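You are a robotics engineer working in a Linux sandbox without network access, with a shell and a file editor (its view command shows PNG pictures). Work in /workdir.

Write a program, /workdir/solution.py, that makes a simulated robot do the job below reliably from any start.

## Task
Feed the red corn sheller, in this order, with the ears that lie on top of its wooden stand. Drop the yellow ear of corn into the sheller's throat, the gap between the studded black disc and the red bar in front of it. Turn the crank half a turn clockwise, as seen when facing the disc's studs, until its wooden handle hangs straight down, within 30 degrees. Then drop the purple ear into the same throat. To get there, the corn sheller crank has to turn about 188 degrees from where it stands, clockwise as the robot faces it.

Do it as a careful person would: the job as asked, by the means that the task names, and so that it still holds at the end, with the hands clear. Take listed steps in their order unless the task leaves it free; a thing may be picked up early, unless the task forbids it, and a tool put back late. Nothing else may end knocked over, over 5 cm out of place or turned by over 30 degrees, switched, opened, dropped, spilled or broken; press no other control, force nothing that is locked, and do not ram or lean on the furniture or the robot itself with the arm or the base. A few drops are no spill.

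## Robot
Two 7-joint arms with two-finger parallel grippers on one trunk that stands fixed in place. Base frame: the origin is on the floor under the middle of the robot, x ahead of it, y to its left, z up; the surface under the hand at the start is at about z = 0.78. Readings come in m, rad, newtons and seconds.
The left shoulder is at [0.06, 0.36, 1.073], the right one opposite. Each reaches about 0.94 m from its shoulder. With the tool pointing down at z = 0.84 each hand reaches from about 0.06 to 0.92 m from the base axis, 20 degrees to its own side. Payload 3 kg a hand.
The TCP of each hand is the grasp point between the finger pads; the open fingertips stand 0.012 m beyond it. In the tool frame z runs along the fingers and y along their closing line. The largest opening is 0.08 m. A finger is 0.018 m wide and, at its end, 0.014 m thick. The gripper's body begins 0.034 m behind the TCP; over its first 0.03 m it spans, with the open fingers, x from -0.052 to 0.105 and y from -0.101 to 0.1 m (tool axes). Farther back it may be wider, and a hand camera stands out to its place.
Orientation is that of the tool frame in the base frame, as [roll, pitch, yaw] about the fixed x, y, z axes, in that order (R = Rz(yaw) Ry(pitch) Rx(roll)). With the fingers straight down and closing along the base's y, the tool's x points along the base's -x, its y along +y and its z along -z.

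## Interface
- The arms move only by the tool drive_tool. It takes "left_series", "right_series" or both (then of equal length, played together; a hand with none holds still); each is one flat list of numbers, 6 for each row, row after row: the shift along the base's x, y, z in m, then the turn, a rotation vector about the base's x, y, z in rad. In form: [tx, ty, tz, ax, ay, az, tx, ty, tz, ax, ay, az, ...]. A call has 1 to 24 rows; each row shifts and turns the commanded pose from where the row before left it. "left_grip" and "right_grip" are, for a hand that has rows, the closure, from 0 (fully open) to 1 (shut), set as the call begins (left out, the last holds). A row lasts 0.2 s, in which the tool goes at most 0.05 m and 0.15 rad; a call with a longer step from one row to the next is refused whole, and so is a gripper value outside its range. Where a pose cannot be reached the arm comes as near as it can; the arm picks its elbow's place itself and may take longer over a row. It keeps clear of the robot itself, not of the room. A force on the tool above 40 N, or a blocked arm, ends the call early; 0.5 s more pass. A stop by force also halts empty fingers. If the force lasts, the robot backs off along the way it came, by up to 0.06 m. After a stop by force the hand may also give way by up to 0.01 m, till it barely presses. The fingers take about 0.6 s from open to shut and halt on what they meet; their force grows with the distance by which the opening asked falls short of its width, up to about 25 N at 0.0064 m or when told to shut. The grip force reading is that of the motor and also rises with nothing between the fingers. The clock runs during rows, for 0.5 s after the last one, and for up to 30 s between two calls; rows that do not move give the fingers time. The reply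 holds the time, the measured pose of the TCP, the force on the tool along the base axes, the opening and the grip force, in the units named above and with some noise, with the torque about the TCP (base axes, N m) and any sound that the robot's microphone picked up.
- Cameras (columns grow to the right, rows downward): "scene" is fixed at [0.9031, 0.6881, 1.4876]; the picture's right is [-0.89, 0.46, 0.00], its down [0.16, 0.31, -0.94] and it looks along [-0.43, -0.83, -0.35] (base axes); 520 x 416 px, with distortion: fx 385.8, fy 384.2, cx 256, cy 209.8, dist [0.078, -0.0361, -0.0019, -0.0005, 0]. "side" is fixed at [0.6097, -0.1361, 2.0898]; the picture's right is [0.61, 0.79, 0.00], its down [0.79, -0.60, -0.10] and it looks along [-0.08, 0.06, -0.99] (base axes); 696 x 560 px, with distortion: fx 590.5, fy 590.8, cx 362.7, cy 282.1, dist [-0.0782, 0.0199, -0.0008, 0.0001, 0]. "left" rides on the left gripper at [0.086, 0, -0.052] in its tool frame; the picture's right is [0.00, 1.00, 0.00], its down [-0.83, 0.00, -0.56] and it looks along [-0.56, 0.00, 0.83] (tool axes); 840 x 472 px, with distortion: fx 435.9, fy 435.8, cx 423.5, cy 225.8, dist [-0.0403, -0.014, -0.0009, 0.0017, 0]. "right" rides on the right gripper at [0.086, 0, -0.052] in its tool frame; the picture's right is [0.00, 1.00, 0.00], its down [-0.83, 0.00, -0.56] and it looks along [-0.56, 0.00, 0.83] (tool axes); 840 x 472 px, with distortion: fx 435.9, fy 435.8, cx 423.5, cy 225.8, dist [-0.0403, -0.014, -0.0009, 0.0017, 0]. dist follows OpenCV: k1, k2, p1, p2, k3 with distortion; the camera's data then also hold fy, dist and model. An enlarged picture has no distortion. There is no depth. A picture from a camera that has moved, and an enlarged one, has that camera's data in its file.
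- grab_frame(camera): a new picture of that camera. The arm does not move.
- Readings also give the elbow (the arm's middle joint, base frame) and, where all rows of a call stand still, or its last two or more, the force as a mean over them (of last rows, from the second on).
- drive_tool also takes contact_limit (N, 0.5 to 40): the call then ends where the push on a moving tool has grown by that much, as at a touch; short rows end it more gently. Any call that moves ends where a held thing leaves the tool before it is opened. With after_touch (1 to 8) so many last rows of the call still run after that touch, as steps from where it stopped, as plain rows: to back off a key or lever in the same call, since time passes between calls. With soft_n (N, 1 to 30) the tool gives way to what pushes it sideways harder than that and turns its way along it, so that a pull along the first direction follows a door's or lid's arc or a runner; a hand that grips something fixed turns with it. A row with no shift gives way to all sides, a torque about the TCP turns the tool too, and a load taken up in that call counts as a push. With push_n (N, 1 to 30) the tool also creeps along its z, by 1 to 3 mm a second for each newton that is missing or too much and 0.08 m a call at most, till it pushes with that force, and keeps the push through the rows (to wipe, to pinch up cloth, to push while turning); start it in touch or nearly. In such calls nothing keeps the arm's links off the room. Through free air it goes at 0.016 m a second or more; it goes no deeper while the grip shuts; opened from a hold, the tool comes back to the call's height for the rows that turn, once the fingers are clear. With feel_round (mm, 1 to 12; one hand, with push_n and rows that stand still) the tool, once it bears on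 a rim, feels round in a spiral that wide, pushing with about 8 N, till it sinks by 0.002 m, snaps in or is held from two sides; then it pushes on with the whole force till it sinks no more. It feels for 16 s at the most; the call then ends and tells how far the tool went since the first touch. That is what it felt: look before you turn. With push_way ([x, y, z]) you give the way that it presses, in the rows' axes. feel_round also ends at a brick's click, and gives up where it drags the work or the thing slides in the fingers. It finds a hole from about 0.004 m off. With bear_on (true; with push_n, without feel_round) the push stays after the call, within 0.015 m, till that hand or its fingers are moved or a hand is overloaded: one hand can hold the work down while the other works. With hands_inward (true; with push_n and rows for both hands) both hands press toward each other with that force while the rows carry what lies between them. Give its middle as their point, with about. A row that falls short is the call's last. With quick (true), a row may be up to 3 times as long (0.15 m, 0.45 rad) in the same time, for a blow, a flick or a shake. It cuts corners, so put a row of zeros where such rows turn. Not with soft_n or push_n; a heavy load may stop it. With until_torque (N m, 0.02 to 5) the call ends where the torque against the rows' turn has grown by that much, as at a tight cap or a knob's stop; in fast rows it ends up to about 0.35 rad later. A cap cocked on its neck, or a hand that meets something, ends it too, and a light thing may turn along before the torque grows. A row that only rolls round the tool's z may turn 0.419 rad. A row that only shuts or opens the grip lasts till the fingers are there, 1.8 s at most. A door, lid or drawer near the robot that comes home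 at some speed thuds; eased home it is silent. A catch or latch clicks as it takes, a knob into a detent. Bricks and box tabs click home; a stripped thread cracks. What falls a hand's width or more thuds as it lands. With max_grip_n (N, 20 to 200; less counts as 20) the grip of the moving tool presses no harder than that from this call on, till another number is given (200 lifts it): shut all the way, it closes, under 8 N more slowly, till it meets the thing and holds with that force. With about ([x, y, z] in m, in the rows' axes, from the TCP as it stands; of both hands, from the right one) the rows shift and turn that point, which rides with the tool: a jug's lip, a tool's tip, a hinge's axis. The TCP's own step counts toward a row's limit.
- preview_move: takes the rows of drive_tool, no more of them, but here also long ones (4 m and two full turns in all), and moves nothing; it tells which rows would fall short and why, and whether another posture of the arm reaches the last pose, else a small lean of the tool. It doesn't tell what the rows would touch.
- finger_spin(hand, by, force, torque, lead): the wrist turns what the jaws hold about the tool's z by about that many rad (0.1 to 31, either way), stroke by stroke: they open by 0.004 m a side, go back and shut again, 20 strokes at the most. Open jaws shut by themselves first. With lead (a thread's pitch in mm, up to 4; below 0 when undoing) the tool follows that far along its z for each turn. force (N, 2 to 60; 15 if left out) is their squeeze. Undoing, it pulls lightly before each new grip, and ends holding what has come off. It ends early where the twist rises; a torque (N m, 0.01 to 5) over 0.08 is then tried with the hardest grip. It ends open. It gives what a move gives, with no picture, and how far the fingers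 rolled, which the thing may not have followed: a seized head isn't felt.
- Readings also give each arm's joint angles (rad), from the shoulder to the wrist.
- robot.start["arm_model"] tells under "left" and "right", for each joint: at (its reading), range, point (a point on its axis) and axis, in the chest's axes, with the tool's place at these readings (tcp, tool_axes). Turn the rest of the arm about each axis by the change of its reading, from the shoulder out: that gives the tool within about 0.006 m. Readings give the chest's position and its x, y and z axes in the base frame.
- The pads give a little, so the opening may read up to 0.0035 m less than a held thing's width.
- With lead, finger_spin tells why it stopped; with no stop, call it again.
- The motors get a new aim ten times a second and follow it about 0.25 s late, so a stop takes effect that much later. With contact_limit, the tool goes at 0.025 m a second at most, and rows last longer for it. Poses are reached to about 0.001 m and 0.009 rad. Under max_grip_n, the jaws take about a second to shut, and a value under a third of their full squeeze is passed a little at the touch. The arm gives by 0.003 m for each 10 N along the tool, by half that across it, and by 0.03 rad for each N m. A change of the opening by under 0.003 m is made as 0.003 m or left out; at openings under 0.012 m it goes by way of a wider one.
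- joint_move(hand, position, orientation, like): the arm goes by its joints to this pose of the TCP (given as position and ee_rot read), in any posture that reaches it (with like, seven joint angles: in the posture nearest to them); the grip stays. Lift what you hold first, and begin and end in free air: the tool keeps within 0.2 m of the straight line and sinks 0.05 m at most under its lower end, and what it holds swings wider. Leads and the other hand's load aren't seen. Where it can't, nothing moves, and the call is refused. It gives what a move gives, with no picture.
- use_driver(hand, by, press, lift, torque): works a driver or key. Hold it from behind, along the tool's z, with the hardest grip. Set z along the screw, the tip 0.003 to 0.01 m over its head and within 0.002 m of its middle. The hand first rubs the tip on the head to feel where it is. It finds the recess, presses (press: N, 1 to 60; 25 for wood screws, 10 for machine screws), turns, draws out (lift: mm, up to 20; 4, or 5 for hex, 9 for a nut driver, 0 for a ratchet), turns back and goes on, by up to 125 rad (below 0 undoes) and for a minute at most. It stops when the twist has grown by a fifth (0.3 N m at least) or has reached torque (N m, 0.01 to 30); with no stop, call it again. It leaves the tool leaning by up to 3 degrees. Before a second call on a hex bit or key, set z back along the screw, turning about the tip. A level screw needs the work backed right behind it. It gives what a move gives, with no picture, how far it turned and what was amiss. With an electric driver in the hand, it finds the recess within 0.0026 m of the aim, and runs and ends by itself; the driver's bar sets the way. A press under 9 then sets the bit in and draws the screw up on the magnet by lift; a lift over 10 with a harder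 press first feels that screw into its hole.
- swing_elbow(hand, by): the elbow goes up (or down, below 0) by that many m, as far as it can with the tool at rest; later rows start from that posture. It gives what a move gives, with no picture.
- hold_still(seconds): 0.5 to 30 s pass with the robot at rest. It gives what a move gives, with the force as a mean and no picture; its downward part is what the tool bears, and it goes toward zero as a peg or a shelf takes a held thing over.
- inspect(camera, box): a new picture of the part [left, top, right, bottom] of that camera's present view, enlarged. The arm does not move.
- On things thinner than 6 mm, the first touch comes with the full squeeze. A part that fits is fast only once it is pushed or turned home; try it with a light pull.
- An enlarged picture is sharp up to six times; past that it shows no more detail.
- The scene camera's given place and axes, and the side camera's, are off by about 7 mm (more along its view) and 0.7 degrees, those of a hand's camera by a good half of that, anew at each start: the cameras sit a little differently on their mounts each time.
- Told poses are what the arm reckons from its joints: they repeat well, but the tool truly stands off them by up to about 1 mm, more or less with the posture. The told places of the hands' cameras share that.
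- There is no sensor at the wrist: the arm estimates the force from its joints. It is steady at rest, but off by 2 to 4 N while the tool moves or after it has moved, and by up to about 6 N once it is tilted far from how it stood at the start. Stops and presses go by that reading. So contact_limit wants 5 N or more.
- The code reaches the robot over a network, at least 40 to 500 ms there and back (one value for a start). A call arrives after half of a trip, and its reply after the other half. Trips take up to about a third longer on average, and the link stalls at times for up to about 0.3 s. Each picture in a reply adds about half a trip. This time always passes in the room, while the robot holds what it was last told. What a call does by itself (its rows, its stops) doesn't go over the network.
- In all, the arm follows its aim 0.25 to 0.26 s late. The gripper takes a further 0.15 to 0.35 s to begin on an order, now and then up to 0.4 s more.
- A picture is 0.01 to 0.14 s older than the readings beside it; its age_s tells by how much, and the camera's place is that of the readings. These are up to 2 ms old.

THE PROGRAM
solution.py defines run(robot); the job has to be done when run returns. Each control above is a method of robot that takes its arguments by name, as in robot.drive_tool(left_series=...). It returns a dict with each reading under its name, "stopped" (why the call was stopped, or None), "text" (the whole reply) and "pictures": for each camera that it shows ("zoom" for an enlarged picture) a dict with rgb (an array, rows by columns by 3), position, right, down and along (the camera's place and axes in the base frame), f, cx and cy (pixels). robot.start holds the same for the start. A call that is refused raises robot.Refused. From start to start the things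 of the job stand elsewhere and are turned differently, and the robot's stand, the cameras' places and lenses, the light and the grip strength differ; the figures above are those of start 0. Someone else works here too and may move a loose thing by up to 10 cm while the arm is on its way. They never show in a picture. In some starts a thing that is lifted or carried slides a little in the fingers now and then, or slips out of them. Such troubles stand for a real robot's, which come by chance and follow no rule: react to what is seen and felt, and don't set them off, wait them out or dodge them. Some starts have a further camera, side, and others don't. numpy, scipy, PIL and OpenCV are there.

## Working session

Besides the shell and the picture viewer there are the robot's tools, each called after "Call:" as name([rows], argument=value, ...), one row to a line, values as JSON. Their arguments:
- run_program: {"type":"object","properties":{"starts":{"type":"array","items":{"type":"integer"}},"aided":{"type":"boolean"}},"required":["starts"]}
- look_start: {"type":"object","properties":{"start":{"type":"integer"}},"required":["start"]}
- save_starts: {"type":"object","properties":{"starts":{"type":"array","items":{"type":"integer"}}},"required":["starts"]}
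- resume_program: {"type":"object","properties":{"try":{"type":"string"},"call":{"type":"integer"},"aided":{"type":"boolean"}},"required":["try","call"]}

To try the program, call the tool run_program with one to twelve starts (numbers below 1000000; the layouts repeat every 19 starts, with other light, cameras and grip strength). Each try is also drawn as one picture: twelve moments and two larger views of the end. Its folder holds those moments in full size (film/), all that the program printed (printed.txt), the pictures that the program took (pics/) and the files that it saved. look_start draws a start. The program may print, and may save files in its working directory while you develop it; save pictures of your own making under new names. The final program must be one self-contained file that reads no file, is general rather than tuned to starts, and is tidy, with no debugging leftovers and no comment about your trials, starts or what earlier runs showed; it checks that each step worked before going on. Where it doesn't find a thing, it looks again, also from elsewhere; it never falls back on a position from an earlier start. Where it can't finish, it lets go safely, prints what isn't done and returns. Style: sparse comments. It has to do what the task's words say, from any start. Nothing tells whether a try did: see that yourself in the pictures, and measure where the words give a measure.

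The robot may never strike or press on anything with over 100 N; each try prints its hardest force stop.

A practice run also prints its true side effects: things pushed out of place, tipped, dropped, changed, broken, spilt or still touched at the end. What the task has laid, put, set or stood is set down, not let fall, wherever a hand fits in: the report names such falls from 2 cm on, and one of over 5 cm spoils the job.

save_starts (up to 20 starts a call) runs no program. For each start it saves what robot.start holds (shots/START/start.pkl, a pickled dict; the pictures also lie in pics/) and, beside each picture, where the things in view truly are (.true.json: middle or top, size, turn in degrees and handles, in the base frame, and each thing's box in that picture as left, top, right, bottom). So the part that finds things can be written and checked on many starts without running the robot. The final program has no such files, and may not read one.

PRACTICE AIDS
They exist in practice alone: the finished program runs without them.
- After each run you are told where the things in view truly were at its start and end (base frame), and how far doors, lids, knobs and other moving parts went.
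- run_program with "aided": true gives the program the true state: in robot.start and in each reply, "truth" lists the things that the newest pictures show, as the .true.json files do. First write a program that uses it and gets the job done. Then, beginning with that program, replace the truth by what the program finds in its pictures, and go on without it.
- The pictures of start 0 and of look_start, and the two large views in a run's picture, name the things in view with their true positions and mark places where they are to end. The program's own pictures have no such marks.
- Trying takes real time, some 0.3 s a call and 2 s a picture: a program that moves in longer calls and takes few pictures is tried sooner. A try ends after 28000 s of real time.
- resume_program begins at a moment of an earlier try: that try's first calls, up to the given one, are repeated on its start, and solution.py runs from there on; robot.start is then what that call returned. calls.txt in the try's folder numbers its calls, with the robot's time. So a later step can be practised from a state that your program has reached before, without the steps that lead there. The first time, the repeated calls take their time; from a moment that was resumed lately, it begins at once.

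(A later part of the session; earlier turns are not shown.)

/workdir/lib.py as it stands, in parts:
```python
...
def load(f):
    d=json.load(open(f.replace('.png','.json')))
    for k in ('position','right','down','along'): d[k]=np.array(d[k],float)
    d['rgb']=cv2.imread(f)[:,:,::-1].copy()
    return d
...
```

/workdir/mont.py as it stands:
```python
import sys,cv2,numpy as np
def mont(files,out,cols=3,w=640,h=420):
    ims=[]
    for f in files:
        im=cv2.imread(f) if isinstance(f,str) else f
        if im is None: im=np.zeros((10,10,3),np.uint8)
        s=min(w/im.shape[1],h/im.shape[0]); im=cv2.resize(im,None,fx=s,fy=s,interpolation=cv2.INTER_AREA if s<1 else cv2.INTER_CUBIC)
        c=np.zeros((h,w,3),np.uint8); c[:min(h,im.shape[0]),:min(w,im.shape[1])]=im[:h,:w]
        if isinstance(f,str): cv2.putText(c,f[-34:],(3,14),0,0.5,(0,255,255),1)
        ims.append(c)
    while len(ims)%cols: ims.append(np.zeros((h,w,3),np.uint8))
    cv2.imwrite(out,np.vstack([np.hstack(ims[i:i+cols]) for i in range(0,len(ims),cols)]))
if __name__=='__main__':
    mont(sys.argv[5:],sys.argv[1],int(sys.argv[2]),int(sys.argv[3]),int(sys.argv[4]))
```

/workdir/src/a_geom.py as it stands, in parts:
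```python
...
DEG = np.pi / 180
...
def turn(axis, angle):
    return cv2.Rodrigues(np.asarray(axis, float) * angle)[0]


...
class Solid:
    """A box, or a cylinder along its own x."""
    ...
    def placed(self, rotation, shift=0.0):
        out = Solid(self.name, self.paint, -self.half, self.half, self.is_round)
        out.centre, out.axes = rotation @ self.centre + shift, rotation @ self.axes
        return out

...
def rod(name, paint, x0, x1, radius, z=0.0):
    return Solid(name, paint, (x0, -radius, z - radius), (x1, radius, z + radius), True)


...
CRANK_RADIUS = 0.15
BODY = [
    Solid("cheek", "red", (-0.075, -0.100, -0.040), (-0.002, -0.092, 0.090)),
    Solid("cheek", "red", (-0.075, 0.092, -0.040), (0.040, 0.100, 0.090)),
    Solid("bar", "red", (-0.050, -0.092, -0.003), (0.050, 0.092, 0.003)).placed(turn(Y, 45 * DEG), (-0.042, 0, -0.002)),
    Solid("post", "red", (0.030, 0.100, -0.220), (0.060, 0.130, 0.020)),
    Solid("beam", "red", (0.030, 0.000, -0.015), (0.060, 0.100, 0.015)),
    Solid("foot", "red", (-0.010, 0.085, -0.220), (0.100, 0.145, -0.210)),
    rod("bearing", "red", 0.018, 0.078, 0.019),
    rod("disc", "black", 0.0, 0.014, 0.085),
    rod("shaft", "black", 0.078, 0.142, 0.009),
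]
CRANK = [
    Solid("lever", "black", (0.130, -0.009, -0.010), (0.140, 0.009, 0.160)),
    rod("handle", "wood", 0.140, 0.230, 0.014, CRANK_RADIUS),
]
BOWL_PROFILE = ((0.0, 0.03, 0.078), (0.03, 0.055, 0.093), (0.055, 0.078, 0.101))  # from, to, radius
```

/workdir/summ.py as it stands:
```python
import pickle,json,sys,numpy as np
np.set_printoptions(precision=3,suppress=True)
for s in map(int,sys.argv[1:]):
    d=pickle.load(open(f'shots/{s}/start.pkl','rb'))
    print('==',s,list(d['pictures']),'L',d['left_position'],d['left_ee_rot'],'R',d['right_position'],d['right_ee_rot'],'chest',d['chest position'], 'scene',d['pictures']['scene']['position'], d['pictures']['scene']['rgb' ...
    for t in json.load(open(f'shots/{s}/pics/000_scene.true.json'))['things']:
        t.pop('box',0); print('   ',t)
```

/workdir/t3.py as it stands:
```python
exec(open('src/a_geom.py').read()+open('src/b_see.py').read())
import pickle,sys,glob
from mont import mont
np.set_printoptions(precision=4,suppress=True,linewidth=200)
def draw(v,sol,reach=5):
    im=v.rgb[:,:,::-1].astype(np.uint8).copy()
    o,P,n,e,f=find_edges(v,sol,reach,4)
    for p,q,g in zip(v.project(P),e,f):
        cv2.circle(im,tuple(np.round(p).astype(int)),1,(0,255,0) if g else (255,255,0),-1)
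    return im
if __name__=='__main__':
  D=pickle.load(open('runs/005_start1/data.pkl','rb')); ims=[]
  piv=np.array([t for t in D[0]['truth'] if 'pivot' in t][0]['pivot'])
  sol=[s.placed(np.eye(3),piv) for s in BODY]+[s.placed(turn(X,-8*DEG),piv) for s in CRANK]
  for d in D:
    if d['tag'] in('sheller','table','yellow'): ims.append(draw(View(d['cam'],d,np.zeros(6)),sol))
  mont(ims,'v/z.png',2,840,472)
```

View /workdir/v/z.png

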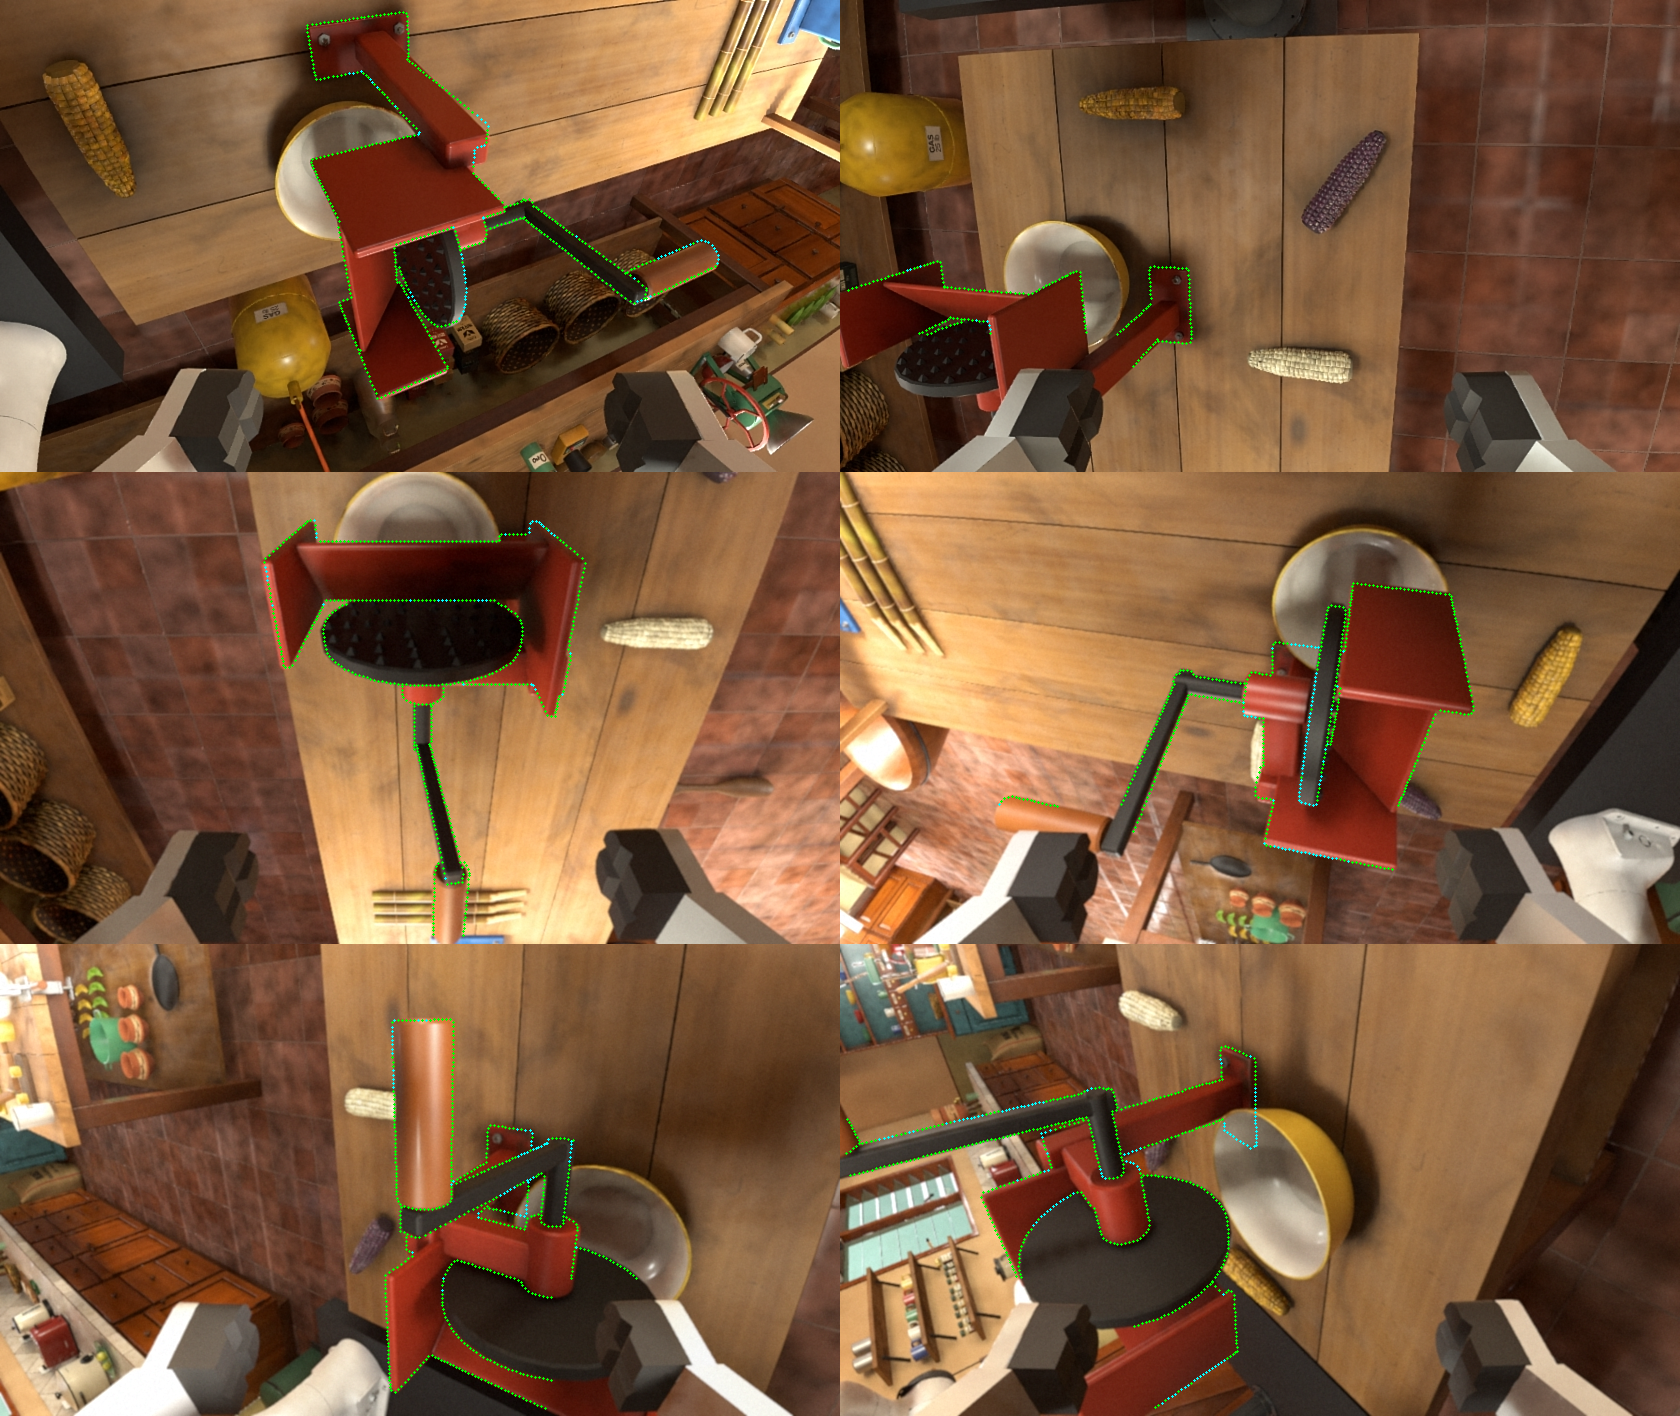

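Call:
save_starts(starts=[19,20,21,22,23,24,25,26,27,28,29,30,31,32,33,34,35,36,37,38])

```text
shots/19: start.pkl, pics/000_scene.true.json, pics/000_right.true.json, pics/000_left.true.json, pics/000_side.true.json
shots/20: start.pkl, pics/000_scene.true.json, pics/000_right.true.json, pics/000_left.true.json, pics/000_side.true.json
shots/21: start.pkl, pics/000_scene.true.json, pics/000_right.true.json, pics/000_left.true.json, pics/000_side.true.json
shots/22: start.pkl, pics/000_scene.true.json, pics/000_right.true.json, pics/000_left.true.json, pics/000_side.true.json
shots/23: start.pkl, pics/000_scene.true.json, pics/000_right.true.json, pics/000_left.true.json, pics/000_side.true.json
shots/24: start.pkl, pics/000_scene.true.json, pics/000_right.true.json, pics/000_left.true.json, pics/000_side.true.json
shots/25: start.pkl, pics/000_scene.true.json, pics/000_right.true.json, pics/000_left.true.json, pics/000_side.true.json
shots/26: start.pkl, pics/000_scene.true.json, pics/000_right.true.json, pics/000_left.true.json, pics/000_side.true.json
shots/27: start.pkl, pics/000_scene.true.json, pics/000_right.true.json, pics/000_left.true.json, pics/000_side.true.json
shots/28: start.pkl, pics/000_scene.true.json, pics/000_right.true.json, pics/000_left.true.json, pics/000_side.true.json
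shots/29: start.pkl, pics/000_scene.true.json, pics/000_right.true.json, pics/000_left.true.json, pics/000_side.true.json
shots/30: start.pkl, pics/000_scene.true.json, pics/000_right.true.json, pics/000_left.true.json, pics/000_side.true.json
shots/31: start.pkl, pics/000_scene.true.json, pics/000_right.true.json, pics/000_left.true.json, pics/000_side.true.json
shots/32: start.pkl, pics/000_scene.true.json, pics/000_right.true.json, pics/000_left.true.json, pics/000_side.true.json
shots/33: start.pkl, pics/000_scene.true.json, pics/000_right.true.json, pics/000_left.true.json, pics/000_side.true.json
shots/34: start.pkl, pics/000_scene.true.json, pics/000_right.true.json, pics/000_left.true.json, pics/000_side.true.json
shots/35: start.pkl, pics/000_scene.true.json, pics/000_right.true.json, pics/000_left.true.json, pics/000_side.true.json
shots/36: start.pkl, pics/000_scene.true.json, pics/000_right.true.json, pics/000_left.true.json, pics/000_side.true.json
shots/37: start.pkl, pics/000_scene.true.json, pics/000_right.true.json, pics/000_left.true.json, pics/000_side.true.json
shots/38: start.pkl, pics/000_scene.true.json, pics/000_right.true.json, pics/000_left.true.json, pics/000_side.true.json
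```

```bash
cd /workdir; python3 - <<'E'
import re
s=open('src/a_geom.py').read()
i=s.index('BODY = [')
s=s[:i]+'''BODY = [
    Solid("cheek", "red", (-0.077, -0.099, -0.0395), (-0.0025, -0.093, 0.088)),
    Solid("cheek", "red", (-0.077, 0.093, -0.0395), (0.040, 0.099, 0.088)),
    Solid("bar", "red", (-0.0487, -0.093, -0.0015), (0.0487, 0.093, 0.0015)).placed(turn(Y, 46 * DEG), -0.0413 * X),
    Solid("post", "red", (0.023, 0.101, -0.220), (0.057, 0.130, 0.020)),
    Solid("beam", "red", (0.025, 0.000, -0.0135), (0.057, 0.101, 0.0135)),
    Solid("foot", "red", (-0.029, 0.100, -0.220), (0.090, 0.159, -0.210)),
    rod("bearing", "red", 0.017, 0.074, 0.020),
    rod("disc", "black", 0.0, 0.014, 0.0857),
    rod("shaft", "black", 0.074, 0.1425, 0.0086),
]
CRANK = [
    Solid("lever", "black", (0.129, -0.006, -0.0115), (0.1415, 0.006, 0.1615)),
    rod("handle", "wood", 0.144, 0.228, 0.0135, CRANK_RADIUS),
]
BOWL_PROFILE = ((0.0, 0.02, 0.066), (0.02, 0.04, 0.081), (0.04, 0.06, 0.09), (0.06, 0.077, 0.095))  # from, to, radius
'''
open('src/a_geom.py','w').write(s)
E
python3 summ.py 19 20 21 22 23| cut -c1-170; python3 summ.py $(seq 19 38) | grep -c side
cat > t5.py <<'E'
from t3 import *
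ims=[]
for f in sorted(glob.glob('runs/005_*/data.pkl'))[:8:2]+['runs/005_start2/data.pkl','runs/005_start11/data.pkl']:
    D=pickle.load(open(f,'rb'))
    d=[d for d in D if d['tag'] in('table','yellow')][-1]
    rgb=cv2.GaussianBlur(d['rgb'].astype(np.float32),(0,0),1.5)+4
    L=np.log(rgb); bg=L[...,2]-L[...,1]; gr=L[...,1]-L[...,0]
    wb=np.median(bg[100:300,350:600]); wg=np.median(gr[100:300,350:600]); print(f,wb,wg)
    g=lambda a:cv2.applyColorMap(np.clip(128+a,0,255).astype(np.uint8),cv2.COLORMAP_JET)
    ims+=[d['rgb'][:,:,::-1],g((bg-wb)*160),g((gr-wg)*400)]
mont(ims,'v/z.png',3,560,315)
E
python3 t5.py
```

```text
== 19 ['scene', 'right', 'left', 'side'] L [0.4067, 0.0559, 1.3773] [-3.142, 0.0, 3.141] R [0.3616, -0.195, 1.4495] [3.141, 0.0, -3.141] chest [0.0001, -0.0001, 1.0731] s
    {'name': 'dried corn ear', 'centre': [0.331, -0.137, 0.799], 'size': [0.15, 0.041, 0.041], 'yaw': 54.0, 'tilt': 1, 'foot_top_z': [0.777, 0.821]}
    {'name': "corn sheller's throat", 'top': [0.575, -0.18, 0.985], 'size': [0.07, 0.176], 'yaw': 0.0}
    {'name': 'corn sheller crank', 'centre': [0.641, -0.177, 1.022], 'handles': [[0.786, -0.159, 1.149]], 'moves': 'turns', 'axis': [1.0, 0.0, 0.0], 'pivot': [0.6, -0.18,
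    {'name': 'dried corn ear', 'centre': [0.468, 0.068, 0.799], 'size': [0.15, 0.041, 0.041], 'yaw': -54.0, 'tilt': 1, 'foot_top_z': [0.777, 0.821]}
== 20 ['scene', 'right', 'left', 'side'] L [0.4482, 0.1853, 1.3773] [3.142, 0.0, -3.142] R [0.3842, -0.1449, 1.4251] [3.141, 0.0, 3.141] chest [-0.0002, 0.0001, 1.0731] s
    {'name': 'dried corn ear', 'centre': [0.369, 0.005, 0.799], 'size': [0.15, 0.041, 0.041], 'yaw': -1.0, 'tilt': 1, 'foot_top_z': [0.777, 0.821]}
    {'name': "corn sheller's throat", 'top': [0.575, -0.08, 0.985], 'size': [0.07, 0.176], 'yaw': 0.0}
    {'name': 'corn sheller crank', 'centre': [0.641, -0.077, 1.022], 'handles': [[0.786, -0.059, 1.149]], 'moves': 'turns', 'axis': [1.0, 0.0, 0.0], 'pivot': [0.6, -0.08,
    {'name': 'dried corn ear', 'centre': [0.455, 0.24, 0.799], 'size': [0.15, 0.041, 0.041], 'yaw': 82.0, 'tilt': 1, 'foot_top_z': [0.777, 0.821]}
== 21 ['scene', 'right', 'left', 'side'] L [0.3085, 0.1331, 1.4845] [3.14, 0.0, -3.14] R [0.5007, -0.278, 1.3776] [-3.142, 0.0, 3.142] chest [-0.0, 0.0001, 1.0732] scene 
    {'name': 'dried corn ear', 'centre': [0.333, -0.041, 0.799], 'size': [0.15, 0.041, 0.041], 'yaw': -90.0, 'tilt': 1, 'foot_top_z': [0.777, 0.821]}
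    {'name': "corn sheller's throat", 'top': [0.575, -0.13, 0.985], 'size': [0.07, 0.176], 'yaw': 0.0}
    {'name': 'corn sheller crank', 'centre': [0.641, -0.127, 1.022], 'handles': [[0.785, -0.109, 1.149]], 'moves': 'turns', 'axis': [1.0, 0.0, 0.0], 'pivot': [0.6, -0.13,
    {'name': 'dried corn ear', 'centre': [0.436, 0.253, 0.799], 'size': [0.15, 0.041, 0.041], 'yaw': 145.0, 'tilt': 1, 'foot_top_z': [0.777, 0.821]}
== 22 ['scene', 'right', 'left', 'side'] L [0.3853, 0.1417, 1.426] [-3.141, 0.0, -3.14] R [0.4034, -0.2693, 1.451] [-3.141, 0.0, 3.141] chest [0.0, -0.0001, 1.0729] scene
    {'name': 'dried corn ear', 'centre': [0.338, -0.092, 0.799], 'size': [0.15, 0.041, 0.041], 'yaw': -95.0, 'tilt': 1, 'foot_top_z': [0.777, 0.821]}
    {'name': "corn sheller's throat", 'top': [0.575, -0.13, 0.985], 'size': [0.07, 0.176], 'yaw': 0.0}
    {'name': 'corn sheller crank', 'centre': [0.641, -0.127, 1.022], 'handles': [[0.786, -0.109, 1.149]], 'moves': 'turns', 'axis': [1.0, 0.0, 0.0], 'pivot': [0.6, -0.13,
    {'name': 'dried corn ear', 'centre': [0.429, 0.11, 0.799], 'size': [0.15, 0.041, 0.041], 'yaw': 174.0, 'tilt': 1, 'foot_top_z': [0.777, 0.821]}
== 23 ['scene', 'right', 'left', 'side'] L [0.3759, 0.1647, 1.4394] [3.142, 0.0, -3.141] R [0.4497, -0.1819, 1.4144] [3.142, 0.002, -3.141] chest [0.0, -0.0, 1.0731] scen
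    {'name': 'dried corn ear', 'centre': [0.462, -0.057, 0.799], 'size': [0.15, 0.041, 0.041], 'yaw': -74.0, 'tilt': 1, 'foot_top_z': [0.777, 0.821]}
    {'name': "corn sheller's throat", 'top': [0.625, -0.08, 0.985], 'size': [0.07, 0.176], 'yaw': 0.0}
    {'name': 'corn sheller crank', 'centre': [0.691, -0.077, 1.022], 'handles': [[0.835, -0.059, 1.149]], 'moves': 'turns', 'axis': [1.0, 0.0, 0.0], 'pivot': [0.65, -0.08
    {'name': 'dried corn ear', 'centre': [0.534, 0.271, 0.799], 'size': [0.15, 0.041, 0.041], 'yaw': -176.0, 'tilt': 1, 'foot_top_z': [0.777, 0.821]}
20
runs/005_start1/data.pkl -0.57331216 -0.39977193
runs/005_start14/data.pkl -0.4900844 -0.38214672
runs/005_start3/data.pkl -0.51441693 -0.3731804
runs/005_start7/data.pkl -0.49118316 -0.35099936
runs/005_start2/data.pkl -0.5378865 -0.45237255
runs/005_start11/data.pkl -0.48951995 -0.37457705
```

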